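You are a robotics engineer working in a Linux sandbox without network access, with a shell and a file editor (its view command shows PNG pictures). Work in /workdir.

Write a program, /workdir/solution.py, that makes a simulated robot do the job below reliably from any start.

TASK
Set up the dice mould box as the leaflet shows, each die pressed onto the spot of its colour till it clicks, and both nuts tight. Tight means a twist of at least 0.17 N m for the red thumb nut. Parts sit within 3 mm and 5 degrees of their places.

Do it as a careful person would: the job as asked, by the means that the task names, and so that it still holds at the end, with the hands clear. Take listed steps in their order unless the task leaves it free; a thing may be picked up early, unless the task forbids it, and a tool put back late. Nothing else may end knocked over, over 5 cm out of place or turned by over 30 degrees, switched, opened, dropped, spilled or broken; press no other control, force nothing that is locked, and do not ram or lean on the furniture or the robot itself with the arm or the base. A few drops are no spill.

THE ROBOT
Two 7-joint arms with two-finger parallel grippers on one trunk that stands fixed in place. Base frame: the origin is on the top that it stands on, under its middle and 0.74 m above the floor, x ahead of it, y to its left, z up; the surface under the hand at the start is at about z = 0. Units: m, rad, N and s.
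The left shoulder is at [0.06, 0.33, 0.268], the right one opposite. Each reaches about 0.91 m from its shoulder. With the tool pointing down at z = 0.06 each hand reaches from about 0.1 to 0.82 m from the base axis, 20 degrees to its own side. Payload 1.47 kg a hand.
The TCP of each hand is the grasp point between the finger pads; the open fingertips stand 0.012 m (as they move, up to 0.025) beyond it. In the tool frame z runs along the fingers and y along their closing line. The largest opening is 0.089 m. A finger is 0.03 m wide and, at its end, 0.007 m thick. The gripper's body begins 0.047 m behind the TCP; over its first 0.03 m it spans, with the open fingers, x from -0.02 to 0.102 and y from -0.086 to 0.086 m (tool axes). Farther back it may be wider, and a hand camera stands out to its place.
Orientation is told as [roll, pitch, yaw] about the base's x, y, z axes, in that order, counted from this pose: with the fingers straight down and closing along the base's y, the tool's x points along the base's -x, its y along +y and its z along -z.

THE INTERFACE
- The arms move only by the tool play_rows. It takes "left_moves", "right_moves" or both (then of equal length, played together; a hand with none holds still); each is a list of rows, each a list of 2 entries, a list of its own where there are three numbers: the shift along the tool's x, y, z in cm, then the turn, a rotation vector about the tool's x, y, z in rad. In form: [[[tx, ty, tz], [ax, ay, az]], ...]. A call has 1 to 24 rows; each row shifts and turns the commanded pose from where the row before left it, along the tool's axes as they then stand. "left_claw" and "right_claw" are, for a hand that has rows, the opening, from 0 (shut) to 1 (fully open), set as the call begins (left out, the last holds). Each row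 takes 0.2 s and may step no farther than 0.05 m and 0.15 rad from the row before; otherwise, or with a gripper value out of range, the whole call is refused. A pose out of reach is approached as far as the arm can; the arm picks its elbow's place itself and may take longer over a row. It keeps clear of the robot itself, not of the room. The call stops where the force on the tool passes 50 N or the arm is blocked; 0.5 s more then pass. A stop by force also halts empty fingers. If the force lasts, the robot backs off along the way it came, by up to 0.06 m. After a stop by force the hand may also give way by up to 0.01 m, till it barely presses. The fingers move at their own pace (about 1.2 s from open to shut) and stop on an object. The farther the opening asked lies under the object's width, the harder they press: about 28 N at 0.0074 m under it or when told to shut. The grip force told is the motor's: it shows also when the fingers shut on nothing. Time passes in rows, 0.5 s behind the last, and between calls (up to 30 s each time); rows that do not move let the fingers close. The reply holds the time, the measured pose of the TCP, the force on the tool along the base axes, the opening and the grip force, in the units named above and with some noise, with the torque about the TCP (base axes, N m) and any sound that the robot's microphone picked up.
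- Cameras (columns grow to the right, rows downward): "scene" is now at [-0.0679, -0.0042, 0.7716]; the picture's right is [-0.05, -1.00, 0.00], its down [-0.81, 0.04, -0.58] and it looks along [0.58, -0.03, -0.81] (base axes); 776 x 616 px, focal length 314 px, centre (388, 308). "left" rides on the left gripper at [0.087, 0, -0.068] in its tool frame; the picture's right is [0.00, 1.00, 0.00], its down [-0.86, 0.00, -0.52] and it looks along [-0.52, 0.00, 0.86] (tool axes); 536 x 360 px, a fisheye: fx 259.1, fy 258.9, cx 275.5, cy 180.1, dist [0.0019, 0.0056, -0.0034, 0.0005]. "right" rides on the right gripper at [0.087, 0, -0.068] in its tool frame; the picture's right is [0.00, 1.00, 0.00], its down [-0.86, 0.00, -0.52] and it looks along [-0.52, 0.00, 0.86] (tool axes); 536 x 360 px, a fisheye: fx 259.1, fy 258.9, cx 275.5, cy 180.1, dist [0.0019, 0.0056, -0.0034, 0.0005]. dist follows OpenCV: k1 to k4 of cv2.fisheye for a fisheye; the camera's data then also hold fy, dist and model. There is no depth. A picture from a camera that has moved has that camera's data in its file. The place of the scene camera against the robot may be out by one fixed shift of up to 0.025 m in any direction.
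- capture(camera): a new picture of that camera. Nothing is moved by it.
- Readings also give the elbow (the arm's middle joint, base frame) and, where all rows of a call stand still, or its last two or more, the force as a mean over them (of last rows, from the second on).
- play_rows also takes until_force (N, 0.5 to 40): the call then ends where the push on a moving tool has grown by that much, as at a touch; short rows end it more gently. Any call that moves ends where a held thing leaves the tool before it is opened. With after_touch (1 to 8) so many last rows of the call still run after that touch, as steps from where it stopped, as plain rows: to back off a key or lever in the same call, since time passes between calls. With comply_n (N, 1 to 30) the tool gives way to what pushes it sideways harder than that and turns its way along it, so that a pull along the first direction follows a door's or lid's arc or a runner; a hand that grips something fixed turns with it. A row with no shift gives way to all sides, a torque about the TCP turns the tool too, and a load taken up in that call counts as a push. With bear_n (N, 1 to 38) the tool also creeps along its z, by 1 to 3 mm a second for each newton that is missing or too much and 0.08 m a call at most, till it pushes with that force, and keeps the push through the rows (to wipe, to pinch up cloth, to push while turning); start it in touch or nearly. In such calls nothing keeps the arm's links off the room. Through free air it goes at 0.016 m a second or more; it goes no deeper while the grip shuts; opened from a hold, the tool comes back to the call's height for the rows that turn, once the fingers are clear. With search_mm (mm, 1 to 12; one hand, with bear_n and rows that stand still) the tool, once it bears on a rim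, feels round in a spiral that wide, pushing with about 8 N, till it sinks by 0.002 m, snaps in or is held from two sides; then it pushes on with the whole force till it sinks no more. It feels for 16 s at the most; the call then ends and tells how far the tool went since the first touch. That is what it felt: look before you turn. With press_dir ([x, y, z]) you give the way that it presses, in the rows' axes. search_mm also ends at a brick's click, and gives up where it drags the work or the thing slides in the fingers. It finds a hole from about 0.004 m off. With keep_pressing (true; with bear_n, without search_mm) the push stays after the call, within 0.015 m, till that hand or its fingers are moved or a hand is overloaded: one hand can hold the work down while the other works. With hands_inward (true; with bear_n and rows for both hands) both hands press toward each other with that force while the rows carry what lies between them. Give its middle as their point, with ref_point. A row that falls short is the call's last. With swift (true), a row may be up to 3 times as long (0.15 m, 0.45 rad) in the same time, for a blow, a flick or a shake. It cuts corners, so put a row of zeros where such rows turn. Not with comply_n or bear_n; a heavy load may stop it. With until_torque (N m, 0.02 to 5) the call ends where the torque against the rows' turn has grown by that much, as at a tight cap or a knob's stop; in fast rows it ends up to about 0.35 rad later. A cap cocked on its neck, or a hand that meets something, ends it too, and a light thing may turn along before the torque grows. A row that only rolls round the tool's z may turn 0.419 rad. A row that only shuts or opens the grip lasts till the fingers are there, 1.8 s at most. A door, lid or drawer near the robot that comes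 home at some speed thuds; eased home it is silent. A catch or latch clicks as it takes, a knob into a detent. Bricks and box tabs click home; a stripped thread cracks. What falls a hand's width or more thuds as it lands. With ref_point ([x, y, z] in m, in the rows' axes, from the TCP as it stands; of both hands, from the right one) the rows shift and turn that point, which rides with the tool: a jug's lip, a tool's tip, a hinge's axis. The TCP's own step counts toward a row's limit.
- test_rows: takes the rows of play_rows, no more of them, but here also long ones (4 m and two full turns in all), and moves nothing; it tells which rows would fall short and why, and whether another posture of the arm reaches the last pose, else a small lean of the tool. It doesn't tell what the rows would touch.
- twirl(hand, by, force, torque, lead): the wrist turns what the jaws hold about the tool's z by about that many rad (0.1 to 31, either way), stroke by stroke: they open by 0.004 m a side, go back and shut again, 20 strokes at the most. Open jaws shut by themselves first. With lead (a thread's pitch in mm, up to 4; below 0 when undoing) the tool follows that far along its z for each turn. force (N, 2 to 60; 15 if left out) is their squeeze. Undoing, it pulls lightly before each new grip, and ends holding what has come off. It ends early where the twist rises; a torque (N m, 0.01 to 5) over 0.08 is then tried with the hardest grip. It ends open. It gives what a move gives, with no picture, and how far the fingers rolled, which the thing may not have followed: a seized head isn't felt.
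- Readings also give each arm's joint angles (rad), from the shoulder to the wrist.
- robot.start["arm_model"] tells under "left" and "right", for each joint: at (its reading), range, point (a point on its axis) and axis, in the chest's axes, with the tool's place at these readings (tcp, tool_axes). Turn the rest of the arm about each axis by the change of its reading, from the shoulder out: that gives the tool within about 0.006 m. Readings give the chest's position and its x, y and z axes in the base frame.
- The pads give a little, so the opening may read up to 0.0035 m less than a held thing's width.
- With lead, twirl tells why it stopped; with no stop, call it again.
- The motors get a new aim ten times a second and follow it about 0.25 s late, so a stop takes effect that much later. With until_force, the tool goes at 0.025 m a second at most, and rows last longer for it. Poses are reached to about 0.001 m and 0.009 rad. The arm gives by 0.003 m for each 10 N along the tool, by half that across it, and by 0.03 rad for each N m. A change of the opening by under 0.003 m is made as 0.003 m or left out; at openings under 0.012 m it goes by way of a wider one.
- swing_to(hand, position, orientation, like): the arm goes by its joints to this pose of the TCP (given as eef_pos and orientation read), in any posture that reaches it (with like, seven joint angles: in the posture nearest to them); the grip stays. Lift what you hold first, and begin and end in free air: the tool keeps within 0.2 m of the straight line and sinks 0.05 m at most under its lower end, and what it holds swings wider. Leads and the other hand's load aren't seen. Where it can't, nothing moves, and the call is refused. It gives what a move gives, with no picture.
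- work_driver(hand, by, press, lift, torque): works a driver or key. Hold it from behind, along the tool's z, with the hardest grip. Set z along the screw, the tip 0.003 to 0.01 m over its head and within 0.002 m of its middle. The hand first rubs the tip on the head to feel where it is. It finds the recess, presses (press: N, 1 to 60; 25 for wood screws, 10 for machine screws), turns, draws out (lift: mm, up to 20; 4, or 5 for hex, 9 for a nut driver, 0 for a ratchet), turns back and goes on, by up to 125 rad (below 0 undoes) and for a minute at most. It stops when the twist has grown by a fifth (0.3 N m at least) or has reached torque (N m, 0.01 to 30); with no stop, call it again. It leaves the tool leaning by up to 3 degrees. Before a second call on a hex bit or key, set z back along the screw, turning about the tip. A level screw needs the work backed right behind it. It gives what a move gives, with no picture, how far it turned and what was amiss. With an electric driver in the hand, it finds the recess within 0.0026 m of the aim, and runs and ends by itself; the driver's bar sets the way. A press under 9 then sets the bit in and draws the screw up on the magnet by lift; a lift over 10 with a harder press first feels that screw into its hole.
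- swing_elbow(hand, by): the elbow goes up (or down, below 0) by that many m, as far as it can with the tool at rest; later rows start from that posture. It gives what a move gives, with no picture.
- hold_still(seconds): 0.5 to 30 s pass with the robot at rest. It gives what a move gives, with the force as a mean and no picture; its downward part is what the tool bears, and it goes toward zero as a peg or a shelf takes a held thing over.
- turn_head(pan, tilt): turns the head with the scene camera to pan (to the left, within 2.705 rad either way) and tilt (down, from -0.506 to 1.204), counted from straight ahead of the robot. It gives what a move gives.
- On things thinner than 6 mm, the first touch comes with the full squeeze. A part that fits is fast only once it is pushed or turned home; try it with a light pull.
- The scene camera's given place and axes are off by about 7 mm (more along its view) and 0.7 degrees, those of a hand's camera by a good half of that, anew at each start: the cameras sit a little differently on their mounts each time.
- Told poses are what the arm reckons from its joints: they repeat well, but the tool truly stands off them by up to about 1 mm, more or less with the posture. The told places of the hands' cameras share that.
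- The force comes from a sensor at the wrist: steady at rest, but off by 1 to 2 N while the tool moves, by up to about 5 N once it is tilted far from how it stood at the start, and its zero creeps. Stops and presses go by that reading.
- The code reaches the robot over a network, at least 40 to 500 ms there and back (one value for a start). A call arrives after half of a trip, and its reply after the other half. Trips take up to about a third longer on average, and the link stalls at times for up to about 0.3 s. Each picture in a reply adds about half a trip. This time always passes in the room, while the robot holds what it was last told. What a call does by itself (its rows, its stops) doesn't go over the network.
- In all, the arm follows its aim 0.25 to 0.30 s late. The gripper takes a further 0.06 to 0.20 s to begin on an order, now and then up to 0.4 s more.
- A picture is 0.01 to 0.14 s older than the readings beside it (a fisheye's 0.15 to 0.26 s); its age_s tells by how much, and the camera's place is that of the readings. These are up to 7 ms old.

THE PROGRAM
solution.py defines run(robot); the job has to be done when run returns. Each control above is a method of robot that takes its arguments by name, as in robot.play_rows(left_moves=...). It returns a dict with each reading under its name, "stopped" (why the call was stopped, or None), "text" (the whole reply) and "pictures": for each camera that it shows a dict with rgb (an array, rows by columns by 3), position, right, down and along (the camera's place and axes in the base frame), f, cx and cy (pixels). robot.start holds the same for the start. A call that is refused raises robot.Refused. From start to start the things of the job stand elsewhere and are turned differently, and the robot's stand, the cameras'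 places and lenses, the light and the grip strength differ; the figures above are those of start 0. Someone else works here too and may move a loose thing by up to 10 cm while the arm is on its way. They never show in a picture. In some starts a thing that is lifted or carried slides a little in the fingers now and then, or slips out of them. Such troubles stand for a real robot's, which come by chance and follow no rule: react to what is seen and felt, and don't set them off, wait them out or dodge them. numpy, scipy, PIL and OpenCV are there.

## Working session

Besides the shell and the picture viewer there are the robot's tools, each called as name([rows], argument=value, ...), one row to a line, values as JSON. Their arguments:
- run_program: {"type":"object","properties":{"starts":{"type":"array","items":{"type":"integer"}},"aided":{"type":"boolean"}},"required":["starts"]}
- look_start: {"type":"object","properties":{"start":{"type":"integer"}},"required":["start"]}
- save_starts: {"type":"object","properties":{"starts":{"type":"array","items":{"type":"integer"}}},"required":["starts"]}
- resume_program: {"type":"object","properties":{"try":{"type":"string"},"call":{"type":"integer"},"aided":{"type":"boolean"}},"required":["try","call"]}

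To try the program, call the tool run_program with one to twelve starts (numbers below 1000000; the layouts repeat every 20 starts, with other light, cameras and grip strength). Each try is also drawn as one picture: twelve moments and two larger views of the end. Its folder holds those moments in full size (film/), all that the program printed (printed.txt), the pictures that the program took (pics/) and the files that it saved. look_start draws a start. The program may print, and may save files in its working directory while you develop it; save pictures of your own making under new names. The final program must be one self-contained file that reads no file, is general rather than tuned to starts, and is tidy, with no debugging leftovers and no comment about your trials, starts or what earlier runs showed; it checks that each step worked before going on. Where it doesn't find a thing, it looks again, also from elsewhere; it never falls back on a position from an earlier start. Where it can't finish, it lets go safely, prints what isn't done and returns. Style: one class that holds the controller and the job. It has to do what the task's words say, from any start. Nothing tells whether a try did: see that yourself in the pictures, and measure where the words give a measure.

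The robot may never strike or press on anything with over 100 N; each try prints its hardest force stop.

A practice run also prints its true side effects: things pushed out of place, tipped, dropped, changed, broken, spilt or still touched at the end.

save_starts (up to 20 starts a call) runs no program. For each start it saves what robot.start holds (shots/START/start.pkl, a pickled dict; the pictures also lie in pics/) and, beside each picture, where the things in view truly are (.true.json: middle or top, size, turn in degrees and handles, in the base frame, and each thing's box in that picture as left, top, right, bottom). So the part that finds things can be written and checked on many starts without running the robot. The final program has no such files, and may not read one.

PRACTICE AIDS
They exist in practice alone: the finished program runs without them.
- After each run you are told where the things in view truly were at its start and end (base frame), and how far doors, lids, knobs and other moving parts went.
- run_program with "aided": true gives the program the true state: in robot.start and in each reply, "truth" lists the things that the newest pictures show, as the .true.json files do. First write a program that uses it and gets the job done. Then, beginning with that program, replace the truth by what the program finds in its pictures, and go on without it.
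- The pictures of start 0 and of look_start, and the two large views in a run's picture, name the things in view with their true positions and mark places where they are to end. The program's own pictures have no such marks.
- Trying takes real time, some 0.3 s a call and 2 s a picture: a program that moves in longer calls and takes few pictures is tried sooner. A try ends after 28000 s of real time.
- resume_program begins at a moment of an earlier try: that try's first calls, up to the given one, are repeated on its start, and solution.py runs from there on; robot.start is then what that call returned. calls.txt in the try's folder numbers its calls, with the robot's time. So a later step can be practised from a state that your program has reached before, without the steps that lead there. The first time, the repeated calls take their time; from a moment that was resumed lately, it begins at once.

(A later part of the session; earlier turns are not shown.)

```bash
cd /workdir; sed -n 1,260p dev/job.py
```

```text
    # ------------------------------------------------------------------ choosing

    @staticmethod
    def grasps(thing):
        """Ways to take a part: a grip that is ready for its seat if it stands upright, and pinches from above."""
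        part = PARTS[thing.kind]
        at = max((thing.pose @ flip for flip in part.flips), key=lambda at: at[2, 2])
        upright, pinches, ways = bool(at[2, 2] > 0.8), part.pinches, []
        if upright:
            ways = [Bag(kind=thing.kind, tool=at @ grip, hold=inv(grip), width=part.width, ready=True, upright=True,
                        cost=40 * (1 + grip[2, 2])) for grip in part.grips]
            pinches = [(carry(grip, UP * (finger_tip(part.width) - 8 * MM)), grip[:3, 1], part.width, 4) for grip in part.grips]
        floor, rot = carry(at, part.shape.points)[:, 2].min(), at[:3, :3]
        for (point, across, width, cost), sign, lean in itertools.product(pinches, (1, -1)[:2 - upright], (0.3, -0.3, 0)[:3 - upright]):
            line = sign * (rot @ across if across is not None else unit(np.cross(rot[:, 2], UP + 0.01 * rot[:, 0])))
            if abs(line[2]) < 0.6:
                along = turn(line * lean) @ unit(line * line[2] - UP)
                tool = pose(carry(at, point), np.c_[np.cross(line, along), line, along])
                tips = carry(tool, grid((-15 * MM, 15 * MM), (-width / 2 - 0.012, width / 2 + 0.012), (0,)))
                depth = min(8 * MM, (tips[:, 2].min() - floor - MM) / -along[2])
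                tool = backed(tool, finger_tip(width) - depth)
                behind = carry(inv(tool) @ at, part.middle)[0] < -2 * MM
                passes = box_gap(gripper_boxes(width + 8 * MM)[:2], carry(inv(tool) @ at, part.shape.cloud)) > 0
                if passes and depth > min(0.15 * width, carry(at, point)[2] - floor - 1.5 * MM):
                    ways.append(Bag(kind=thing.kind, tool=tool, hold=inv(tool) @ at, width=width, ready=False,
                                    upright=upright, cost=cost + 2 * abs(lean) + 0.8 * behind))
        return ways

    @staticmethod
    def rough_grasps(thing):
        """Ways to take a small part anyhow, only to bring it to a better place."""
        part, ways = PARTS[thing.kind], []
        cloud, middle = carry(thing.pose, part.shape.cloud), carry(thing.pose, part.middle)
        floor = cloud[:, 2].min()
        for yaw, lean in itertools.product(np.arange(16) * np.pi / 8, (0, 0.35, -0.35, 0.65, -0.65)):
            tool = pose(middle, turn(UP * yaw) @ turn(LEFT * lean) @ DOWN) @ pose(-AHEAD * 14 * MM * lean)
            local = carry(inv(tool), cloud)
            sides = local[abs(local[:, 0]) < 15 * MM, 1]
            width, lowest = np.ptp(sides), tool[2, 3] - 15 * MM * abs(np.sin(lean))
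            depth = min(5 * MM, (lowest - floor - MM) / np.cos(lean))
            tool = tool @ pose([0, sides.min() + width / 2, depth - finger_tip(width)])
            if width < 0.05 and depth > 0:
                ways.append(Bag(kind=thing.kind, tool=tool, hold=inv(tool) @ thing.pose, width=width, ready=False,
                                upright=True, cost=4 + abs(lean) + 100 * width))
        return ways

    def seating(self, hand, seat, hold, points):
        """The easiest of a part's like poses in its seat for a hand that holds it so."""
        part = PARTS[seat.kind]
        costs = [self.strain(hand, self.base @ seat.pose @ spin @ inv(hold), part.width + 6 * MM, points) for spin in part.spins]
        return Bag(cost=min(costs), goal=seat.pose @ part.spins[np.argmin(costs)])

    def choose(self, seat, things, hands):
        """The easiest way for one of some hands to fetch one of some parts for a seat; the other hand is then parked."""
        grips, everything, ways = PARTS[seat.kind].grips, self.obstacles(), []
        reach = {(hand, k): min(self.seating(hand, seat, inv(grip), everything).cost, 8)
                 for hand in HANDS for k, grip in enumerate(grips if seat.kind == "frame" else grips[:1])}
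        things = [thing for thing in things if not thing.rests] or things
        for grasps in (self.grasps, self.rough_grasps)[:1 + (norm(PARTS[seat.kind].shape.points).max() < 0.06)]:
            for thing in things if min((way.cost for way in ways), default=np.inf) > 13 else ():
                points = self.obstacles(thing)
                for (k, way), hand, play in itertools.product(enumerate(grasps(thing)), hands, (16, 8)):
                    onward = reach.get((hand, k), reach[hand, 0]) if way.ready else 3 + reach[OTHER[hand], 0]
                    shift, angle = apart(self.tool(hand), way.tool)
                    cost = way.cost + onward + 0.5 * (play < 16) + shift + 0.25 * angle + 2 * max(0.4 - thing.score, 0)
                    cost += self.strain(hand, way.tool, way.width + play * MM, points)
                    cost += sum(2.5 + 2 * (apart(tool, way.tool)[1] < 0.2) for tool in self.misses if apart(tool, way.tool)[0] < 0.015)
                    ways.append(Bag(**{**vars(way), "cost": cost}, thing=thing, hand=hand, opening=way.width + play * MM,
                                    weighed=way.upright))
        while min((way.cost for way in ways), default=np.inf) < 35:
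            way = min(ways, key=lambda way: way.cost)
            if not way.weighed:
                way.cost, way.weighed = way.cost + 5 * (not self.second_grips(way)[1]), True
            elif self.barred(way.hand, way.tool):
                way.cost = np.inf
            else:
                return way
        raise RuntimeError(f"no {seat.kind} part is in reach")

    def room_at(self, x, y):
        """How far the table is bare round a point."""
        return self.free_table[abs(MAP_X - x).argmin(), abs(MAP_Y - y).argmin()]

    def second_grips(self, load):
        """The end of a held part that is the freer, and the grips on it that clear the hand, each with a cost."""
        part = PARTS[load.kind]
        cloud = np.vstack([self.hand_cloud(load.width + extra) for extra in (0, 12 * MM)])
        gaps = np.array([[box_gap(gripper_boxes(part.width + 12 * MM), carry(inv(load.hold @ flip @ grip), cloud))
                          for grip in part.grips] for flip in part.flips])
        flip, gaps = part.flips[gaps.max(1).argmax()], gaps[gaps.max(1).argmax()]
        return flip, [(grip, 1.5 * max(1 - gap / (4 * MM), 0) + 10 * (1 + grip[2, 2])) for grip, gap in zip(part.grips, gaps) if gap > 0.3 * MM]

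    def plan_meeting(self, giver):
        """Where a hand offers its load, and the other's grip on it; None if the hands would clash."""
        taker, load = OTHER[giver], self.arms[giver].load
        part, points = PARTS[load.kind], self.obstacles()
        flip, grips = self.second_grips(load)
        if not grips:
            return None
        facing = (load.hold @ flip @ part.grips[0])[:3, 2]
        across = unit(UP - facing)
        side = unit(np.cross(UP + facing - 0.05 * AHEAD, across))
        here, middle = self.tool(giver)[:3, 3], carry(load.hold, part.middle)
        places = [(norm(here[:2] - (x, y)) + 25 * max(0.07 - self.room_at(x, y), 0), x, y)
                  for x in np.arange(0.24, 0.66, 0.05) for y in np.arange(-0.45, 0.46, 0.05)]
        options = sorted((cost + 9 * z + 0.6 * abs(yaw) + 0.7 * abs(roll), x, y, z, yaw, roll) for cost, x, y in places
                         for z in (0.045, 0.075, 0.11, 0.17) for yaw in (0, 0.4, -0.4, 0.8, -0.8) for roll in (0, 0.4, -0.4, 1.57, -1.57))
        best, tried = Bag(cost=9), 0
        for cost, x, y, z, yaw, roll in options:
            if cost > best.cost - 0.9 or tried > (200 if best.cost < 9 else 3000):
                break
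            rot = (turn(UP * (yaw - SIDE[giver] * np.pi / 2)) @ turn(AHEAD * (np.pi + roll))
                   @ np.array([across, side, np.cross(across, side)]))
            offer = pose((x, y, z) - rot @ middle, rot)
            second = offer @ load.hold @ flip
            if all(norm(tool[:3, 3] - 0.3 * tool[:3, 2] - self.arms[hand].points[0]) < 0.72
                   for hand, tool in ((giver, offer), (taker, second @ grips[0][0]))):
                tried += 1
                cost += self.strain(giver, offer, load.width + 12 * MM, points, 20 * MM, load)
                for grip, squeeze in grips if cost < best.cost else ():
                    total = cost + squeeze + self.strain(taker, second @ grip, part.width + 12 * MM, points, 20 * MM)
                    if total < best.cost:
                        best = Bag(cost=total, offer=offer, flip=flip, grip=grip)
        return best if best.cost < 9 else None

    # ------------------------------------------------------------------ handling

    def approach(self, hand, tool):
        """Brings the open fingers round a part, and gives up if they meet anything on the way."""
        if self.move(hand, tool, 4 * MM, until_force=5):
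            if apart(self.tool(hand), tool)[0] > 7 * MM:
                self.move(hand, backed(self.arms[hand].aim, 0.03))
                raise RuntimeError("the fingers met something")
            self.sink(hand, tool, 3)
            self.move(hand, backed(self.arms[hand].aim, MM))

    def sink(self, hand, target, force, step=1.5 * MM):
        """Goes slowly towards a pose till a touch; tells whether there was one."""
        start = self.arms[hand].aim
        count = int(apart(start, target)[0] / step) + 1
        poses = [pose(point, target[:3, :3]) for point in np.linspace(start[:3, 3], target[:3, 3], count + 1)[1:]]
        return self.play(hand, poses, until_force=force)

    def take(self, hand, way):
        """Shuts the fingers on a part and notes how it sits in them."""
        opening = self.arms[hand].opening
        self.grip(hand, 0)
        if not 0.6 * min(way.width, 0.02 if way.upright else 1) < self.width(hand) < way.width + 3.5 * MM:
            self.let_go(hand, opening)
            raise RuntimeError(f"the fingers did not get the {way.kind} part")
        off = inv(self.tool(hand)) @ way.tool
        hold = pose(off[:3, 3] * [1, 0, 1], turn(turn_vec(off[:3, :3]) * LEFT)) @ way.hold
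        self.arms[hand].load = Bag(kind=way.kind, hold=hold, width=self.width(hand), ready=way.ready,
                                   upright=way.upright, taken=way.tool)

    def let_go(self, hand, opening, back=0.05):
        self.arms[hand].load = None
        self.grip(hand, opening)
        self.move(hand, backed(self.arms[hand].aim, back), 0.02)

    def fetch(self, seat):
        """Picks up a part for a seat; gives the hand that holds it. A grasp that fails is avoided later."""
        way = self.choose(seat, self.things(seat.kind), HANDS)
        hand, thing = way.hand, way.thing
        try:
            if "wall" in thing.kind and way.upright and not thing.views:
                sides = [backed(way.tool, 0.06) @ pose(LEFT * side) for side in (0.07, -0.07)]
                side = min(sides, key=lambda view: self.strain(hand, view, way.opening, self.obstacles(), 20 * MM))
                thing.views = [self.alone(self.look_from(hand, side, way.opening), thing.kind, thing)]
            for _ in range(3):
                view = backed(way.tool, 0.05)
                self.travel(hand, view, way.opening)
                self.inspect(hand, thing)
                way = self.choose(seat, [thing], [hand])
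                shift, angle = apart(view, backed(way.tool, 0.05))
                if shift < 10 * MM and angle < 0.4:
                    break
            self.move(hand, backed(way.tool, 0.04), opening=way.opening)
            self.approach(hand, way.tool)
            self.take(hand, way)
        except RuntimeError:
            self.misses.append(way.tool)
            self.failures += 1
            raise
        self.loose, self.failures = [other for other in self.loose if other is not thing], 0
        return hand

    def hand_over(self, giver, meeting):
        """Passes a part to the other hand, which takes it ready for its seat."""
        taker, load = OTHER[giver], self.arms[giver].load
        part = PARTS[load.kind]

        def target():
            return self.tool(giver) @ load.hold @ meeting.flip @ meeting.grip

        self.travel(giver, meeting.offer)
        cams = [self.look(giver)]
        self.refit_load(giver, cams)
        self.travel(taker, backed(target(), 0.06), part.width + 12 * MM)
        self.move(taker, backed(target(), 0.035))
        if not self.refit_load(giver, cams + [self.look(taker)]):
            raise RuntimeError(f"the {load.kind} part sits askew in the fingers")
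        self.move(taker, backed(target(), 0.025))
        self.trim(taker, backed(target(), 0.025))
        self.approach(taker, self.arms[taker].aim @ pose(UP * 0.025))
        self.take(taker, Bag(kind=load.kind, tool=target(), hold=inv(meeting.grip), width=part.width, ready=True, upright=True))
        self.let_go(giver, load.width + 12 * MM)
        self.park(giver)

    def set_down(self, hand):
        """Puts a load on the bare table where both hands reach it; an upright wall or a nut on its rim is tipped over."""
        load = self.arms[hand].load
        part, points = PARTS[load.kind], self.obstacles()
        rot = load.hold[:3, :3].T if load.ready else load.taken[:3, :3]
        tipped = "wall" in load.kind if load.upright else load.kind == "nut"
        if tipped:
            rot = DOWN @ turn(AHEAD * 0.6 if load.upright else LEFT * 1.05 * np.sign(load.hold[0, 2]))
        held = carry(pose(rot=rot) @ load.hold, part.shape.points)
        fingers = carry(pose(rot=rot), self.hand_cloud(load.width))
        middle = (held.min(0) + held.max(0)) / 2
        over = pose([-middle[0], -middle[1], -min(held[:, 2].min(), fingers[:, 2].min())], rot)
        room = norm((held - middle)[:, :2]).max() + 0.05
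        spots = sorted((30 * max(room - self.room_at(x, y), 0) + norm(self.tool(hand)[:2, 3] - (x, y))
                        + sum(12 * max(abs(norm(arm.points[0, :2] - (x, y)) - 0.47) - 0.13, 0) for arm in self.arms.values())
                        + 12 * max(0.28 - x, 0), x, y)
                       for x in np.arange(0.1, 0.75, 0.025) for y in np.arange(-0.5, 0.5, 0.025) if self.room_at(x, y) > room - 0.04)
        options = [(cost, flat_pose(x, y, yaw)) for cost, x, y in spots[:40] for yaw in np.arange(8) * np.pi / 4]
        costs = [cost + self.strain(hand, spot @ over, load.width + 12 * MM, points, 15 * MM)
                 + 100 * max(0.03 - box_gap(np.c_[held.min(0), held.max(0)].reshape(1, 6) , carry(inv(spot @ pose(over[:3, 3])), points)), 0)
                 for cost, spot in options]
        if min(costs, default=np.inf) == np.inf:
            raise RuntimeError("there is no room to set a part down")
        spot = options[np.argmin(costs)][1]
        self.travel(hand, raised(spot @ over, 0.02))
        self.sink(hand, raised(spot @ over, -3 * MM), 2.5)
        at = self.tool(hand) @ load.hold
        self.let_go(hand, load.width + 12 * MM)
        if tipped:
            return self.survey(load.kind)
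        rests = min(part.rests, key=lambda rests: min(abs(rests[0].pose[2, 2] - (at @ flip)[2, 2]) for flip in part.flips))
        self.loose.append(Bag(kind=load.kind, pose=at, score=1, rests=rests, views=[]))

    def press(self, hand, most):
        """Pushes straight down, step by step, till a click or the most force; the arm's give is allowed for."""
        arm, clicks, zero, start = self.arms[hand], self.clicks, self.force(hand), self.tool(hand)
        tool, points, axes = self.forward(hand, self.joints(hand))
        jac = np.c_[np.cross(axes, tool[:3, 3] - points), axes]
        give = JOINT_GIVE * jac[:, 2] @ jac + np.r_[TOOL_GIVE * UP, 0, 0, 0]
        for _ in range(10):
            push = self.force(hand) - zero
            if self.clicks > clicks or push[2] > most - 2 or self.tool(hand)[2, 3] < start[2, 3] - 6 * MM:
                break
            step = -min(7, most - push[2]) * give + np.r_[1.5 * TOOL_GIVE * push[:2], 0, 0, 0, 0]
            if self.play(hand, [pose(arm.aim[:3, 3] + step[:3], turn(step[3:]) @ arm.aim[:3, :3])] * 2, expect="blocked"):
                break
        self.move(hand, pose(self.tool(hand)[:3, 3], start[:3, :3]), 6 * MM)

    def feel_top(self, hand, kind, place, above):
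        """Touches the top of a part in its seat with the fingertips; gives how far it stands above where it should."""
        opening, level = PARTS[kind].crown
```

```bash
cd /workdir; sed -n 260,510p dev/job.py
```

```text
        opening, level = PARTS[kind].crown
        tool = tool_down(place[:3, 3] + UP * (level + finger_tip(opening)), heading(self.tool(hand)[:3, 1]) - np.pi / 2)
        self.move(hand, raised(tool, above + 0.012), opening=opening)
        self.grip(hand, opening)
        touched = self.sink(hand, raised(tool, -5 * MM), 3)
        return self.tool(hand)[2, 3] - tool[2, 3] if touched else -np.inf

    def slot_in(self, hand, tool, entry):
        """Lowers a wall into its grooves. It pecks round for them, since a dragging wall would upset the posts."""
        for shift in np.array([(0, 0), (0, 0.7), (0, -0.7), (1.1, 0), (-1.1, 0), (0, 1.5), (0, -1.5)]) * MM:
            start = raised(tool @ pose([*shift, 0]), entry + 5 * MM)
            if self.move(hand, start, 4 * MM, until_force=4):
                return False
            self.trim(hand, start)
            bottom = raised(self.arms[hand].aim, -entry - 8 * MM)
            if not self.sink(hand, raised(bottom, entry - 4 * MM), 3):
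                self.sink(hand, bottom, 5, 2.5 * MM)
            if self.tool(hand)[2, 3] - tool[2, 3] < entry - 16 * MM:
                return True
            self.lift(hand, start[2, 3] - self.tool(hand)[2, 3], 6 * MM)
        return False

    def lower_in(self, hand, tool, entry):
        """Lowers a part into its seat, feeling for the mouth if it lands on the rim; tells whether it went in."""
        def height():
            return self.tool(hand)[2, 3] - tool[2, 3]

        clicks = self.clicks
        if self.move(hand, raised(tool, entry + 5 * MM), 4 * MM, until_force=5):
            return False
        self.trim(hand, raised(tool, entry + 5 * MM))
        bottom = raised(self.arms[hand].aim, -entry - 5 * MM)
        touched = self.sink(hand, raised(bottom, max(entry - 8 * MM, -3 * MM)), 4)
        for _ in range(3):
            if not touched:
                here = self.arms[hand].aim
                self.sink(hand, raised(here, bottom[2, 3] - 3 * MM - here[2, 3]), 5, 2.5 * MM)
            before = height()
            if before < 3.3 * MM or self.clicks > clicks:
                break
            held = self.play(hand, [self.arms[hand].aim] * 2, expect="", bear_n=8, search_mm=3)
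            self.arms[hand].aim, touched = self.tool(hand), False
            if before - height() < MM:
                return held and before < 4.5 * MM
        return -4.5 * MM < height() < 3.3 * MM or self.clicks > clicks

    def insert(self, hand, seat, goal):
        """Brings the load over its seat, looks at both and lowers it in; gives the hand's pose for it."""
        part, load, wall = PARTS[seat.kind], self.arms[hand].load, "wall" in seat.kind
        hover = 0.045 if seat.kind in SPOTS else part.entry + 0.022
        self.travel(hand, raised(self.base @ goal @ inv(load.hold), hover))
        for attempt in range(3):
            cam = self.look(hand)
            if not self.refit_base([cam]):
                raise RuntimeError("the base is not where it was")
            if wall or not self.refit_load(hand, [cam]) or attempt:
                cams = [cam] + self.side_view(hand)
                if not self.refit_load(hand, cams) and cams[1:]:
                    raise RuntimeError(f"the {seat.kind} part sits askew in the fingers")
            tool = self.base @ goal @ inv(load.hold)
            if (self.slot_in if wall else self.lower_in)(hand, tool, part.entry):
                return tool
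            self.move(hand, raised(tool, hover), 0.015)
        raise RuntimeError(f"the {seat.kind} part does not go into its seat")

    def put_in(self, hand, seat):
        """Sets the load into its seat. A die is home once it has clicked, whatever happens next."""
        load, clicks, die = self.arms[hand].load, self.clicks, seat.kind in SPOTS
        goal = self.seating(hand, seat, load.hold, self.obstacles()).goal
        try:
            tool = self.insert(hand, seat, goal)
            if die and self.clicks == clicks:
                self.press(hand, 20)
            above = max(self.tool(hand)[2, 3] - tool[2, 3], 0)
            place = pose([*(self.tool(hand) @ load.hold)[:2, 3], goal[2, 3]])
            self.let_go(hand, max(load.width + 6 * MM, 12 * MM), 0.035)
            if self.snap_home(hand, seat, place, above, clicks) if die else self.press_home(hand, seat, place, above):
                seat.filled = goal
        finally:
            if die and self.clicks > clicks:
                seat.filled = goal
        self.lift(hand, 0.03)
        if seat.filled is None:
            raise RuntimeError(f"the {seat.kind} part is not home")

    def snap_home(self, hand, seat, place, above, clicks):
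        """Presses a die that has not clicked yet harder than a grip could, its point caught between the fingertips."""
        for force in (38, 42, 45):
            if self.clicks == clicks:
                there = abs(self.feel_top(hand, seat.kind, place, above) + MM) < 3.3 * MM
                if there and self.clicks == clicks:
                    self.press(hand, force)
                self.let_go(hand, 18 * MM, 0.015)
                if not there:
                    return False
        seat.doubtful = self.clicks == clicks
        return True

    def press_home(self, hand, seat, place, above):
        """Makes sure that a part that was let go is home, and presses it down with the fingertips if it is not."""
        if seat.kind == "frame":
            self.lift(hand, 0.05)
            return self.frame_is_on([self.look(hand)])
        if seat.kind == "nut":
            return abs(self.feel_top(hand, seat.kind, place, above)) < 2.5 * MM
        before = np.inf
        for _ in range(4):
            height = self.feel_top(hand, seat.kind, place, above)
            if not 0 < height < before - 0.3 * MM:
                break
            self.press(hand, 12)
            before = above = height
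        return -4 * MM < height < 1.5 * MM

    def fill(self, seat):
        """Takes a part to a seat, or as near as a place on the table from where it can go on."""
        hand = self.fetch(seat)
        for passes in range(3):
            load = self.arms[hand].load
            if load.ready and self.seating(hand, seat, load.hold, self.obstacles()).cost < 12:
                return self.put_in(hand, seat)
            meeting = passes < 2 and (not load.upright or "wall" in seat.kind) and self.plan_meeting(hand)
            if not meeting:
                self.misses.append(load.taken)
                return self.set_down(hand)
            self.hand_over(hand, meeting)
            hand = OTHER[hand]

    def turn_nut(self, seat, turns):
        """Turns a nut down by at most so many turns; gives the turns made and whether it came tight."""
        part, points = PARTS["nut"], self.obstacles(seat)
        hand, grip = min(itertools.product(HANDS, part.grips),
                         key=lambda way: self.strain(way[0], self.base @ seat.filled @ way[1], 0.04, points))
        self.park(OTHER[hand])
        self.travel(hand, raised(self.base @ seat.filled @ grip, 0.045), 0.04)
        found = fit([self.look(hand)], [part.shape], self.base @ seat.filled, (2, 2, 0.3, 0, 0, 0))
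        if found.score < 0.25:
            seat.filled = None
            raise RuntimeError("a nut is not on its rod")
        self.move(hand, raised(found.pose @ grip, 0.015))
        self.trim(hand, raised(found.pose @ grip, 0.015))
        self.approach(hand, raised(self.arms[hand].aim, -0.015))
        made, stop = 0, ""
        while turns - made > 0.05 and not stop:
            stop = self.call("twirl", hand=hand, by=min(turns - made, 3) * 2 * np.pi, force=15, torque=NUT_TORQUE, lead=THREAD_PITCH)
            made += max(self.now["fingers rolled"] / 2 / np.pi, 0 if stop else 0.1)
        self.arms[hand].aim = self.tool(hand)
        seat.filled = raised(seat.filled, max(-made * THREAD_PITCH * MM, seat.pose[2, 3] - seat.filled[2, 3] - THREAD_LENGTH * MM))
        self.let_go(hand, 0.04, 0.03)
        return made, "torque asked" in stop or any(float(twist) > NUT_LEAST for twist in re.findall(r"about ([\d.]+) N m", stop))

    def tighten(self):
        """Runs one nut nearly down, so that the other cannot lever the frame up, then tightens them in turn."""
        first, second = self.steps[-1]
        if first.filled[2, 3] > first.pose[2, 3] - MM:
            self.turn_nut(first, THREAD_LENGTH / THREAD_PITCH - 1)
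        firm = 0
        for seat in (second, first) * 3:
            made, tight = self.turn_nut(seat, 9)
            if not tight:
                raise RuntimeError("a nut does not come tight")
            firm = firm + 1 if made < 0.25 else 1
            if firm > 1 and seat is second or firm > 2:
                break
        self.tight = True

    # ------------------------------------------------------------------ the job

    def get_ready(self):
        """Finds the base and the leaflet, and calibrates both cameras."""
        for hand in HANDS:
            self.lift(hand, 0.37 - self.tool(hand)[2, 3], opening=0.0)
        for hand in HANDS:
            self.swing(hand, self.station(hand, *PARK))
        cams = []
        for stations in (STATIONS, MORE_STATIONS):
            cams += self.tour(stations)
            self.find_leaflet(cams)
            self.find_base(cams)
            if self.base is not None and self.leaflet is not None:
                break
        if self.base is None:
            raise RuntimeError("the base cannot be found")
        for hand in HANDS:
            cams += self.calibrate(hand, cams)
            self.park(hand)
        self.survey(self.seats[0].kind, [self.without_fingers(self.mounted(cam)) for cam in cams])

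    def free_hands(self):
        """Backs out of a block, sets down what the hands hold and parks them."""
        for hand, arm in self.arms.items():
            arm.aim, retreat, arm.retreat = self.tool(hand), arm.retreat, None
            if arm.load and self.width(hand) < 0.6 * arm.load.width:
                arm.load = None
            if retreat is not None:
                self.move(hand, retreat, 0.015)
        if all(arm.load for arm in self.arms.values()):
            giver = max(HANDS, key=lambda hand: not self.arms[hand].load.ready)
            self.let_go(giver, self.arms[giver].load.width + 12 * MM)
        for hand in sorted(HANDS, key=lambda hand: self.arms[hand].load is not None):
            arm = self.arms[hand]
            if arm.aim[2, 3] < 0.2 and self.in_reach(hand, [backed(arm.aim, 0.04)]):
                self.move(hand, backed(arm.aim, 0.04), 0.015)
            if arm.load:
                self.set_down(hand)
            self.park(hand)

    def give_up(self):
        """Leaves the hands empty and clear as best it can."""
        for _ in range(3):
            try:
                return self.free_hands()
            except RuntimeError as setback:
                print("Setback:", setback)

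    def next_seat(self):
        return next((seat for seat in self.seats if seat.filled is None), None)

    def work(self):
        """Does the leaflet's steps in their order; after a setback it looks at everything afresh."""
        rounds, troubled = 0, False
        while not self.tight and rounds < sum(seat.filled is not None for seat in self.seats) + SPARE_ROUNDS:
            seat, rounds = self.next_seat(), rounds + 1
            try:
                if self.free_table is None:
                    self.get_ready()
                elif troubled:
                    self.free_hands()
                    wary, self.failures = self.failures > 1, self.failures % 2
                    self.survey(seat.kind if seat else "nut", wary=wary)
                    seat = self.next_seat()
                troubled = False
                self.fill(seat) if seat else self.tighten()
            except RuntimeError as setback:
                print("Setback:", setback)
                troubled = True
        self.give_up()
        missing = [f"the {seat.kind} part" for seat in self.seats if seat.filled is None]
        missing += [f"the click of the {seat.kind} die" for seat in self.seats if seat.doubtful]
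        missing += ["tightening the nuts"] * (not self.tight)
        print(f"Not done: {', '.join(missing)}." if missing else "Done.")


def run(robot):
    MouldBoxJob(robot).work()
```

```bash
cd /workdir; cat dev/see.py
```

```text
    # ------------------------------------------------------------------ looking

    def look(self, hand):
        """A picture from a hand, balanced in colour, with the hand itself blanked out."""
        arm = self.arms[hand]
        self.call("hold_still", seconds=0.5)
        data = self.robot.capture(camera=hand)["pictures"][hand]
        rgb = data["rgb"].astype(np.float32) / 255
        if arm.gain is None:
            hue, sat, val = np.moveaxis(cv2.cvtColor(rgb, cv2.COLOR_RGB2HSV), -1, 0)
            wood = rgb[(hue > 20) & (hue < 65) & (sat > 0.17) & (sat < 0.6) & (val > 0.3)]
            tint = np.median(wood / wood[:, 1:2], 0) if len(wood) > 3000 else WOOD
            arm.gain = np.clip(WOOD / tint, 0.9, 1.1).astype(np.float32)
        rgb *= arm.gain
        rows, columns = np.indices(rgb.shape[:2])
        clear = (np.hypot(columns - data["cx"], rows - data["cy"]) < 1.02 * data["f"]) & (rows < data["cy"] + 0.43 * data["f"])
        cam = self.mounted(Bag(
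            hand=hand, rgb=rgb, hsv=cv2.cvtColor(rgb, cv2.COLOR_RGB2HSV), masks={}, dist=np.array(data["dist"]),
            told=pose(data["position"], np.array([data["right"], data["down"], data["along"]]).T),
            lens=np.array([data["f"], data["fy"]]), centre=np.array([data["cx"], data["cy"]]),
            tool=self.tool(hand), opening=self.width(hand), frame=np.pad(clear[4:-4, 4:-4], 4).astype(np.float32)))
        return self.without_fingers(cam)

    def mounted(self, cam, eye=None):
        """The picture with its camera's mount corrected by a shift, a turn and a zoom."""
        eye = self.arms[cam.hand].eye if eye is None else eye
        return Bag(**{**vars(cam), "pose": cam.told @ pose(eye[:3], turn(eye[3:6])), "focal": cam.lens * (1 + eye[6]), "levels": {}})

    def without_fingers(self, cam):
        corners = np.vstack([box(*finger) for finger in gripper_boxes(cam.opening)[:4]])
        cam.clear = cam.frame
        margin = 1 if self.arms[cam.hand].eye.any() else 22
        return hiding(cam, [(Bag(cloud=corners, patches=np.arange(32).reshape(4, 8)), cam.tool)], margin)

    def look_from(self, hand, view, opening=0.0):
        self.travel(hand, view, opening)
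        return self.look(hand)

    def find_leaflet(self, cams):
        """The leaflet is a leaning white sheet with teal pictures, with bare table before it."""
        sheet, pictures, beside = (carry(SHEET, grid(up, across, (0,))) * MM for up, across in (
            ((15, 60, 130, 200, 270), np.linspace(-195, 195, 9)), ((25, 40, 55), np.linspace(-170, 170, 18)), ((15, 60), (-228, 228))))
        before = grid((10,), np.linspace(-190, 190, 12), (0,)) * MM
        probes = [("white", 0.5, sheet), ("table", -1, sheet), ("teal", 1.5, pictures), ("table", 1, before), ("table", 0.4, beside)]
        found = find_pattern(lambda colour, z: evidence(cams, colour, z), probes, np.radians(np.arange(0, 360, 3)))[0]
        if found.score > 1.2:
            self.leaflet = fit(cams, [LEAFLET], found.pose, (6, 6, 0, 0, 0, 0.03), reaches=(12, 9, 6, 3)).pose

    def find_base(self, cams):
        """The base is told by its pattern of colours, of the spots or of the dice on them, on a white plate."""
        probes = [(seat.kind, 1 / 7, seat.pose[:3, 3] + ring(6 * MM, 0 if seat.filled is None else 26 * MM, 3))
                  for seat in self.seats if seat.kind in SPOTS]
        probes.append(("white", 0.3, grid((-110, 110), (-55, -25, 25, 55), (BASE_TOP,)) * MM))
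        found = find_pattern(lambda colour, z: evidence(cams, colour, z), probes, np.radians(np.arange(0, 360, 4)))[0]
        self.base = found.pose if found.score > 0.6 else self.base

    def find_table(self, cams):
        """Maps how far the table reaches and how much bare room there is at each place on it."""
        cams = [hiding(cam, [(LEAFLET, self.leaflet)] * (self.leaflet is not None)) for cam in cams]
        bare = np.min([evidence(cams, "table", z) for z in (0.0, 0.012)], 0) > 0.7
        self.free_table = cv2.distanceTransform(np.pad(bare[1:-1, 1:-1], 1).astype(np.uint8), cv2.DIST_L2, 5) * CELL
        places = np.argwhere(self.free_table > 0.015)[:, ::-1]
        self.table = cv2.dilate(paint(np.zeros(bare.shape, np.float32), places, [slice(None)] * (len(places) > 0)), np.ones((9, 9)))
        for x, y, _ in [MAST] + [arm.points[0] for arm in self.arms.values()]:
            self.table *= np.hypot(MAP_X[:, None] - x, MAP_Y - y) > 0.075

    def find_rack(self, cams):
        """The rack is a white slab with the walls that are still needed in its slots."""
        cams = [hiding(cam, [(PLATE, self.base)] + [(LEAFLET, self.leaflet)] * (self.leaflet is not None)) for cam in cams]
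        probes = [("white", 1, grid(np.linspace(-127, 127, 7), (-38, 0, 38), (14,)) * MM),
                  ("white", -0.4, grid(np.linspace(-120, 120, 7), (-54, 54), (14,)) * MM),
                  ("white", -0.2, grid((-143, 143), (-30, 0, 30), (14,)) * MM),
                  ("glass", -0.5, grid((28, 37), (-28, 28), (24, 42)) * MM)]
        for kind, slots in SLOTS.items():
            along = grid(np.linspace(-0.9, 0.9, 9) * PARTS[kind].shape.points[:, 0].max(), (0,), (24 * MM, 42 * MM))
            probes.append(("glass", 0.5 if self.needed(kind) else -0.3, np.vstack([carry(slot, along) for slot in slots])))
        found = find_pattern(lambda colour, z: evidence(cams, colour, z) * self.table, probes, np.radians(np.arange(0, 360, 2)))[0]
        if found.score > 0.6:
            near = self.closest(cams, carry(found.pose, RACK.points))
            self.rack = fit(near, [RACK], found.pose, (4, 4, 0, 0, 0, 0.03), reaches=(9, 6, 3, 2)).pose

    def views_of(self, hand, point, wanted):
        """Reachable, clear camera poses at a point, for each wanted (yaw, height, offset, tilt)."""
        toward = (point - self.arms[hand].points[0]) * [1, 1, 0]
        points = self.obstacles()
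        for yaw, height, offset, tilt in wanted:
            view = tool_down(point + UP * height, heading(toward) + np.pi + yaw) @ pose([*offset, 0], turn([*tilt, 0]))
            for short, higher in sorted(itertools.product(np.arange(0, 0.13, 0.02), np.arange(0, 0.1, 0.03)), key=sum):
                at = pose(UP * higher - unit(toward) * short) @ view
                if self.posture(hand, at) is not None and self.clearance(at, 0.03, points) > 0.02:
                    yield at
                    break

    def calibrate(self, hand, far):
        """Finds the camera's true mount, and the base, from near views of the spots and some far ones."""
        wanted = [(0, 0.2, (0, 0), (0, 0)), (-0.8, 0.15, (-0.03, 0.03), (0.25, 0)), (-1.7, 0.13, (-0.02, -0.02), (0, 0)),
                  (0, 0.12, (-0.03, 0), (0, 0.25)), (0.8, 0.15, (-0.03, -0.03), (-0.25, 0)), (1.7, 0.13, (-0.02, 0.02), (0, 0))]
        near = [self.look_from(hand, view, 0.06) for view in self.views_of(hand, self.base[:3, 3], wanted)]
        spots, cams, views = list(SPOT_SHAPES.values()), [], []
        for cam in near + [cam for cam in far if cam.hand == hand]:
            shift = np.median([slide(cam, spot, self.base, 30)[1] for spot in spots], 0)
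            found = fit([cam], spots, pose(shift) @ self.base, (8, 8, 8, 0.02, 0.02, 0.08), reaches=(9, 6, 4, 3, 2))
            if found.score > 0.5 and found.seen > 0.4:
                cams.append(cam)
                views.append(Bag(**{key: np.vstack([getattr(p, key) for p in found.pairs]) for key in ("place", "normal", "edge")}))
        if len(cams) < 4:
            raise RuntimeError("the spots of the base cannot be seen well")

        def base(x):
            return self.base @ flat_pose(x[7], x[8], x[9], x[10])

        def residual(x):
            sways = [pose(s[:3]) @ turned_about(cam.tool[:3, 3], turn(s[3:])) for cam, s in zip(cams, x[11:].reshape(-1, 6))]
            return np.concatenate([misfit(self.mounted(cam, x[:7]), s @ base(x), v) for cam, v, s in zip(cams, views, sways)])

        spread = np.r_[[0.01] * 3, [0.02] * 3, 0.005, 0.03, 0.03, 0.1, 0.4 * MM, ([0.4 * MM] * 3 + [0.002] * 3) * len(cams)]
        x = np.zeros(len(spread))
        for scale in (20, 5, 1.5, 0.8):
            x = settle(residual, x, spread, scale)
        self.arms[hand].eye = x[:7]
        self.base = base(x * (np.arange(len(x)) != 10))
        return near

    def probes_of(self, rest):
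        """Points in and round a resting part, to look for it in the maps."""
        skin = carry(rest.pose, rest.look.points)
        levels = np.arange(0.006, 0.07, 0.006)
        levels = levels[(levels > skin[:, 2].min()) & (levels < skin[:, 2].max())]
        levels = levels if len(levels) else [skin[:, 2].mean()]
        points = grid(*[np.arange(-n, n + 1) * 2 * MM for n in (abs(skin[:, :2]).max(0) / 2 / MM).astype(int) + 7], levels)
        local = np.c_[carry(inv(rest.pose), points) / MM, np.ones(len(points))]
        depth = np.min([(local @ faces.T).max(1) for faces in rest.look.faces], 0)
        inside, outside = points[depth < max(depth.min() + 0.1, -1.5)], points[(depth > 6) & (depth < 11)]
        choose = np.random.default_rng(0).permutation
        ends = outside[abs(outside[:, 1]) <= abs(inside[:, 1]).max()]
        return [(rest.look.colour, weight, choose(some)[:40]) for weight, some in ((1, inside), (-0.6, outside), (-0.4, ends))]

    def fit_resting(self, cams, kind, rests, near, yaws, reach, count):
        """The best fit of a part that rests near a place; so many ways of lying are tried with either end ahead."""
        tries = []
        for rest, yaw in itertools.product(rests, yaws):
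            spot = near @ flat_pose(0, 0, yaw)
            slid = [slide(cam, rest.look, spot @ rest.pose, reach) for cam in cams]
            tries.append(Bag(score=sum(score for score, _ in slid), rest=rest, yaw=yaw,
                             spot=pose(np.median([shift for _, shift in slid], 0)) @ spot))
        tries.sort(key=lambda t: -t.score)
        fits = []
        for sign in (1, -1):
            for t in [t for t in tries if sign * np.cos(t.yaw - tries[0].yaw) > 0][:count]:
                axes = pose(carry(t.spot @ t.rest.pose, PARTS[kind].middle), t.spot[:3, :3])
                found = fit(cams, [t.rest.look], t.spot @ t.rest.pose, t.rest.spread, axes, (5, 3, 2, 2))
                fits.append(Bag(kind=kind, pose=found.pose, score=found.score, rests=rests, views=[]))
        return max(fits, key=lambda f: f.score)

    @staticmethod
    def closest(cams, points, count=3):
        """The pictures that show some points best."""
        def worth(cam):
            return sample(cam.clear, project(cam, points)).mean() ** 2 / norm(points.mean(0) - cam.pose[:3, 3])
        return sorted(cams, key=worth, reverse=True)[:count]

    def needed(self, kind):
        return sum(seat.kind == kind and seat.filled is None for seat in self.seats)

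    def candidates(self, kind, rests, level):
        """Places where a part may rest in a certain way. Upright walls stand in the rack; all else is clear of it."""
        if kind in SLOTS and rests is PARTS[kind].rests[0]:
            return [Bag(score=0.6, pose=self.rack @ slot) for slot in SLOTS[kind] if self.rack is not None]
        slabs = [(inv(at), shape.points[:, :2].max(0) - 6 * MM) for shape, at in ((PLATE, self.base), (RACK, self.rack)) if at is not None]
        peaks = find_pattern(level, self.probes_of(rests[0]), rests[0].yaws, self.needed(kind) + 2)
        return [peak for peak in peaks if peak.score > 0.15 and all(
            (abs(carry(into @ peak.pose @ rests[0].pose, PARTS[kind].shape.cloud)[:, :2]) < half).all(1).mean() < 0.15 for into, half in slabs)]

    def take_stock(self, cams):
        """Finds the loose parts in some pictures."""
        fixed = [(LEAFLET, self.leaflet)] * (self.leaflet is not None)
        fixed += self.seated() + [(shape, self.base) for shape in SPOT_SHAPES.values()]
        views, self.loose = [hiding(cam, fixed, 3) for cam in cams], []
        for kind, part in PARTS.items():
            maps, found, mine = {}, [], []

            def level(colour, z):
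                return maps[z] if z in maps else maps.setdefault(z, evidence(views, colour, z) * self.table)

            for rests in part.rests if self.needed(kind) else ():
                for peak in self.candidates(kind, rests, level):
                    near = self.closest(views, carry(peak.pose @ rests[0].pose, rests[0].look.points))
                    thing = self.fit_resting(near, kind, rests, peak.pose, (0, np.pi)[:1 + (len(rests) > 1)], 2, 3)
                    found.append(Bag(**vars(thing), peak=peak.score))
            for thing in sorted(found, key=lambda t: -t.score - 0.5 * t.peak):
                cloud = carry(thing.pose, part.shape.cloud)
                bounds = np.c_[part.shape.points.min(0), part.shape.points.max(0)].reshape(1, 6)
                wanted = len(mine) < self.needed(kind) + (thing.score > 0.4 and kind not in SLOTS)
                if wanted and all(box_gap(bounds, carry(inv(t.pose), cloud)) > 0 for t in mine):
                    mine.append(thing)
            self.loose += mine
            views = [hiding(cam, [(part.shape, t.pose) for t in mine if t.score > 0.3], 1) for cam in views]

    def tour(self, stations):
        """Pictures of the table from both hands."""
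        cams = []
        for hand in HANDS:
            self.park(OTHER[hand])
            for view in (self.station(hand, *station) for station in stations):
                if self.posture(hand, view) is not None:
                    cams.append(self.look_from(hand, view))
            self.park(hand)
        return cams

    def fit_base(self, cams, spread):
        """The base's pose by what shows of it; None if it is not seen where it was thought to be."""
        frame = next(seat for seat in self.seats if seat.kind == "frame")
        covers = self.seated(frame) + [(PARTS[arm.load.kind].shape, self.tool(hand) @ arm.load.hold)
                                       for hand, arm in self.arms.items() if arm.load]
        if frame.filled is None:
            marks, at = [PLATE, *SPOT_SHAPES.values()], np.eye(4)
        else:
            marks, at, covers = [PARTS["frame"].shape], frame.filled, [c for c in covers if c[0].colour == "red"]
        found = fit([hiding(cam, covers) for cam in cams], marks, self.base @ at, spread, reaches=(9, 6, 3, 2))
        if found.visible < 20:
            return self.base
        return found.pose @ inv(at) if found.agree > 0.33 * found.visible else None

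    def refit_base(self, cams, spread=2.0):
        found = self.fit_base(cams, (spread, spread, 0, 0, 0, spread / 100))
        self.base = self.base if found is None else found
        return found is not None

    def frame_is_on(self, cams):
        """Whether the frame lies level on the posts; in that place it can only do so with the rods in its holes."""
        seat = next(seat for seat in self.seats if seat.kind == "frame")
        found = fit(cams, [PARTS["frame"].shape], self.base @ seat.pose, (4, 4, 2, 0.03, 0.03, 0.04), reaches=(12, 9, 6, 3, 2))
        return found.score > 0.3 and (abs(found.x) < (8 * MM, 8 * MM, 3 * MM, 0.04, 0.04, 0.08)).all()

    def check_posts(self, cams):
        """Frees the seats of posts whose tops no longer show there."""
        for seat in self.seats:
            if seat.kind == "post" and seat.filled is not None and self.needed("frame"):
                top = carry(self.base @ seat.pose, grid((-4, 0, 4), (-4, 0, 4), (54,)) * MM)
                views = [(cam, project(cam, top)) for cam in self.closest(cams, top, 7)]
                dark = [sample(colour_mask(cam, "dark") + colour_mask(cam, "teal") * (not self.needed("short wall")), at).mean()
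                        for cam, at in views if sample(cam.clear, at).min() > 0.99]
                if sum(share < 0.5 for share in dark) > 1:
                    seat.filled = None

    def fit_anyhow(self, cams, kind, place):
        """The best fit of a part in any pose near a place; lying on the table or on the base comes first."""
        part = PARTS[kind]
        resting_poses = [self.fit_resting(cams, kind, rests, flat_pose(*place[:2], 0, floor * MM), rests[0].yaws[::2], 14, 2).pose
                         for rests in part.rests for floor in (0, BASE_TOP)]
        fits = []
        for guesses, shift, tilt, worth in ((resting_poses, 1.5, 0.08, 1.15), (guess_anyhow(cams, part.shape, place), 3, 0.2, 1)):
            for guess in guesses:
                found = fit(cams, [part.shape], guess, (3, 3, shift, tilt, tilt, 0.2), pose(carry(guess, part.middle)), (6, 4, 3, 2))
                fits.append(Bag(**vars(found), worth=worth * found.agree * found.score))
        return max(fits, key=lambda found: found.worth)

    def hunt(self, kind, cams):
        """Looks closely for a part that lies askew or on top of something; tells whether it found one."""
        part = PARTS[kind]
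        shape, blur = part.shape, min(norm(part.shape.points - part.middle).max() / 3, 0.015) / CELL
        views = [self.alone(hiding(cam, [(LEAFLET, self.leaflet)] * (self.leaflet is not None)), kind) for cam in cams]
        levels = np.arange(0.006, 0.08, 0.012)
        maps = np.array([cv2.GaussianBlur(evidence(views, shape.colour, z), (0, 0), blur) for z in levels])
        maps *= self.table
        for _ in range(3):
            k, i, j = np.unravel_index(maps.argmax(), maps.shape)
            place = np.array([MAP_X[i], MAP_Y[j], levels[k]])
            if maps[k, i, j] < 0.1:
                break
            maps[:, max(i - 8, 0):i + 9, max(j - 8, 0):j + 9] = 0
            hand = min(HANDS, key=lambda hand: abs(norm(place[:2] - self.arms[hand].points[0, :2]) - 0.4))
            wanted = [(yaw, 0.14, (0.02, side), (0, 0)) for yaw, side in ((0, 0), (-1.7, 0.03), (1.7, -0.03))]
            near = [self.look_from(hand, view, 0.06) for view in self.views_of(hand, place, wanted)]
            self.park(hand)
            near = [self.unsure_behind(cam, kind) for cam in near + self.closest(cams, place[None], 4 - len(near))]
            found = self.fit_anyhow(near, kind, place)
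            if found.score > 0.3:
                self.loose.append(Bag(kind=kind, pose=found.pose, score=found.score, rests=None, views=near))
                return True
        return False

    def survey(self, kind, cams=None, wary=False):
        """Finds the base and the loose parts afresh. Parts of a kind that do not show are hunted and looked
        for from elsewhere; wary: what seems to lie flat on the table is not trusted either."""
        cams = cams or self.tour(STATIONS)
        for stations in (MORE_STATIONS, None):
            self.find_leaflet(cams)
            if not self.refit_base(self.closest(cams, carry(self.base, PLATE.points)), 4):
                self.find_base(cams)
                self.refit_base(self.closest(cams, carry(self.base, PLATE.points)), 6)
            seat = self.next_seat()
            if seat and seat.kind == "frame" and self.frame_is_on(self.closest(cams, carry(self.base, PLATE.points))):
                seat.filled, kind = seat.pose, "nut"
            self.check_posts(cams)
            self.find_table(cams)
            self.find_rack(cams)
            self.take_stock(cams)
            kind = "post" if self.needed("post") and "wall" in kind else kind
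            ranked = sorted(self.things(kind), key=lambda thing: thing.score)
            self.loose = [thing for thing in self.loose if thing.kind != kind] + ranked[wary:]
            if len(self.things(kind)) >= self.needed(kind) or self.hunt(kind, cams):
                break
            self.loose += ranked[:wary]
            if stations is None or self.things(kind):
                break
            cams = cams + self.tour(stations)

    def things(self, kind):
        return [thing for thing in self.loose if thing.kind == kind and thing.score > 0.2]

    def alone(self, cam, kind, thing=None):
        """The picture without the things that might be taken for a part of a kind."""
        colour = PARTS[kind].shape.colour
        alike = (colour, "teal", "green", "blue") if colour == "glass" else (colour, "glass") if colour == "teal" else (colour,)
        known = [(PARTS[t.kind].shape, t.pose) for t in self.loose if t is not thing and t.score > 0.2]
        known += self.seated() + [(spot, self.base) for spot in SPOT_SHAPES.values()]
        return hiding(cam, [(shape, at) for shape, at in known if shape.colour in alike])

    def unsure_behind(self, cam, kind, thing=None):
        """The picture without all known things, but for where the colour of a part shows before them."""
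        others = [(PARTS[t.kind].shape, t.pose) for t in self.loose if t is not thing and t.score > 0.2] + self.seated()
        cam = self.alone(cam, kind, thing)
        return Bag(**{**vars(cam), "clear": np.maximum(hiding(cam, others, 1).clear, cam.clear * colour_mask(cam, PARTS[kind].shape.colour))})

    def inspect(self, hand, thing):
        """Finds a loose part's pose anew from close by."""
        part = PARTS[thing.kind]
        cams, middle = thing.views + [self.alone(self.look(hand), thing.kind, thing)], carry(thing.pose, part.middle)
        if thing.rests:
            found = Bag(score=-1)
            for rests in sorted(part.rests, key=lambda rests: rests is not thing.rests):
                if found.score < 0.65:
                    tried = self.fit_resting(cams, thing.kind, rests, pose(middle * [1, 1, 0]), rests[0].yaws, 12, 4 + len(rests))
                    found = tried if tried.score > found.score + 0.08 else found
            thing.rests = found.rests
        else:
            found = fit(cams, [part.shape], thing.pose, (2, 2, 2, 0.1, 0.1, 0.1), pose(middle))
        thing.pose, thing.score = found.pose, found.score
        if thing.score < (0.35 if thing.rests else 0.25):
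            raise RuntimeError(f"the {thing.kind} part is not where it was")

    def side_view(self, hand):
        """A picture of a hand's load over the base, taken from the side by the other hand, in a list; or none."""
        other, load, tool = OTHER[hand], self.arms[hand].load, self.tool(hand)
        middle, points = carry(tool @ load.hold, PARTS[load.kind].middle), self.obstacles()
        best = Bag(cost=9)
        for bearing, distance, yaw in itertools.product(np.arange(24) * np.pi / 12, (0.24, 0.3, 0.38), (-0.9, -0.45, 0, 0.45, 0.9)):
            ray = turn(UP * bearing) @ [0.82, 0, 0.57]
            rot = turn(UP * bearing) @ turn(LEFT * 0.45) @ turn(UP * (np.pi + yaw)) @ DOWN
            view = pose(middle + distance * ray - rot @ CAMERA, rot)
            cost = 8 * (0.82 - abs(ray @ tool[:3, 1])) + 8 * distance + 0.7 * abs(yaw)
            if cost < best.cost and self.posture(other, view) is not None:
                gap = self.arm_gap(other, self.posture(other, view))
                cost += self.strain(other, view, 0.06, points, 25 * MM) + 100 * max(0.2 - gap, 0)
                best = Bag(cost=cost, view=view) if cost < best.cost and gap > 0.16 else best
        if best.cost == 9:
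            return []
        cam = self.look_from(other, best.view, 0.06)
        self.park(other)
        corners = np.vstack([box(*piece) for piece in gripper_boxes(self.width(hand))[:-1]])
        cam = hiding(cam, [(Bag(cloud=corners, patches=np.arange(len(corners)).reshape(-1, 8)), tool)])
        seen = self.fit_base([cam], (1.5, 1.5, 1.5, 0.003, 0.003, 0.003))
        return [cam if seen is None else Bag(**{**vars(cam), "pose": self.base @ inv(seen) @ cam.pose})]

    def refit_load(self, hand, cams):
        """Finds how a part sits in the fingers; tells whether that is sure. One picture cannot show how a small part slid."""
        load, tool = self.arms[hand].load, self.tool(hand)
        if self.width(hand) < 0.6 * load.width:
            self.arms[hand].load = None
            raise RuntimeError(f"the {load.kind} part has slipped out")
        across, tilt, pitch = (0.7, 0.04, 0.04) if load.kind in SPOTS else (0.2, 0.004, 0.01)
        cams, axes = [self.alone(cam, load.kind) for cam in cams], tool @ pose(UP * 0.017)

        def fitted(x, z, pitch, reaches, drop=0.0):
            return fit(cams, [PARTS[load.kind].shape], raised(tool @ load.hold, -drop), (x, across, z, tilt, pitch, tilt), axes, reaches)

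        depth_shows = cams[1:] or load.kind == "frame"
        found = fitted(1.5, 1.5 if depth_shows else 0.1, pitch, (6, 3, 2))
        if not depth_shows and (found.score < 0.3 or abs(found.x[0]) > 2.2 * MM):
            return False
        if depth_shows:
            slid = max((fitted(4, 5, 0.2, (12, 8, 5, 3, 2), drop) for drop in (0, 8 * MM)), key=lambda slid: slid.score)
            found = slid if slid.score > found.score + 0.08 else found
        if found.score > 0.2:
            load.hold = inv(tool) @ found.pose
        return found.score > 0.2
```

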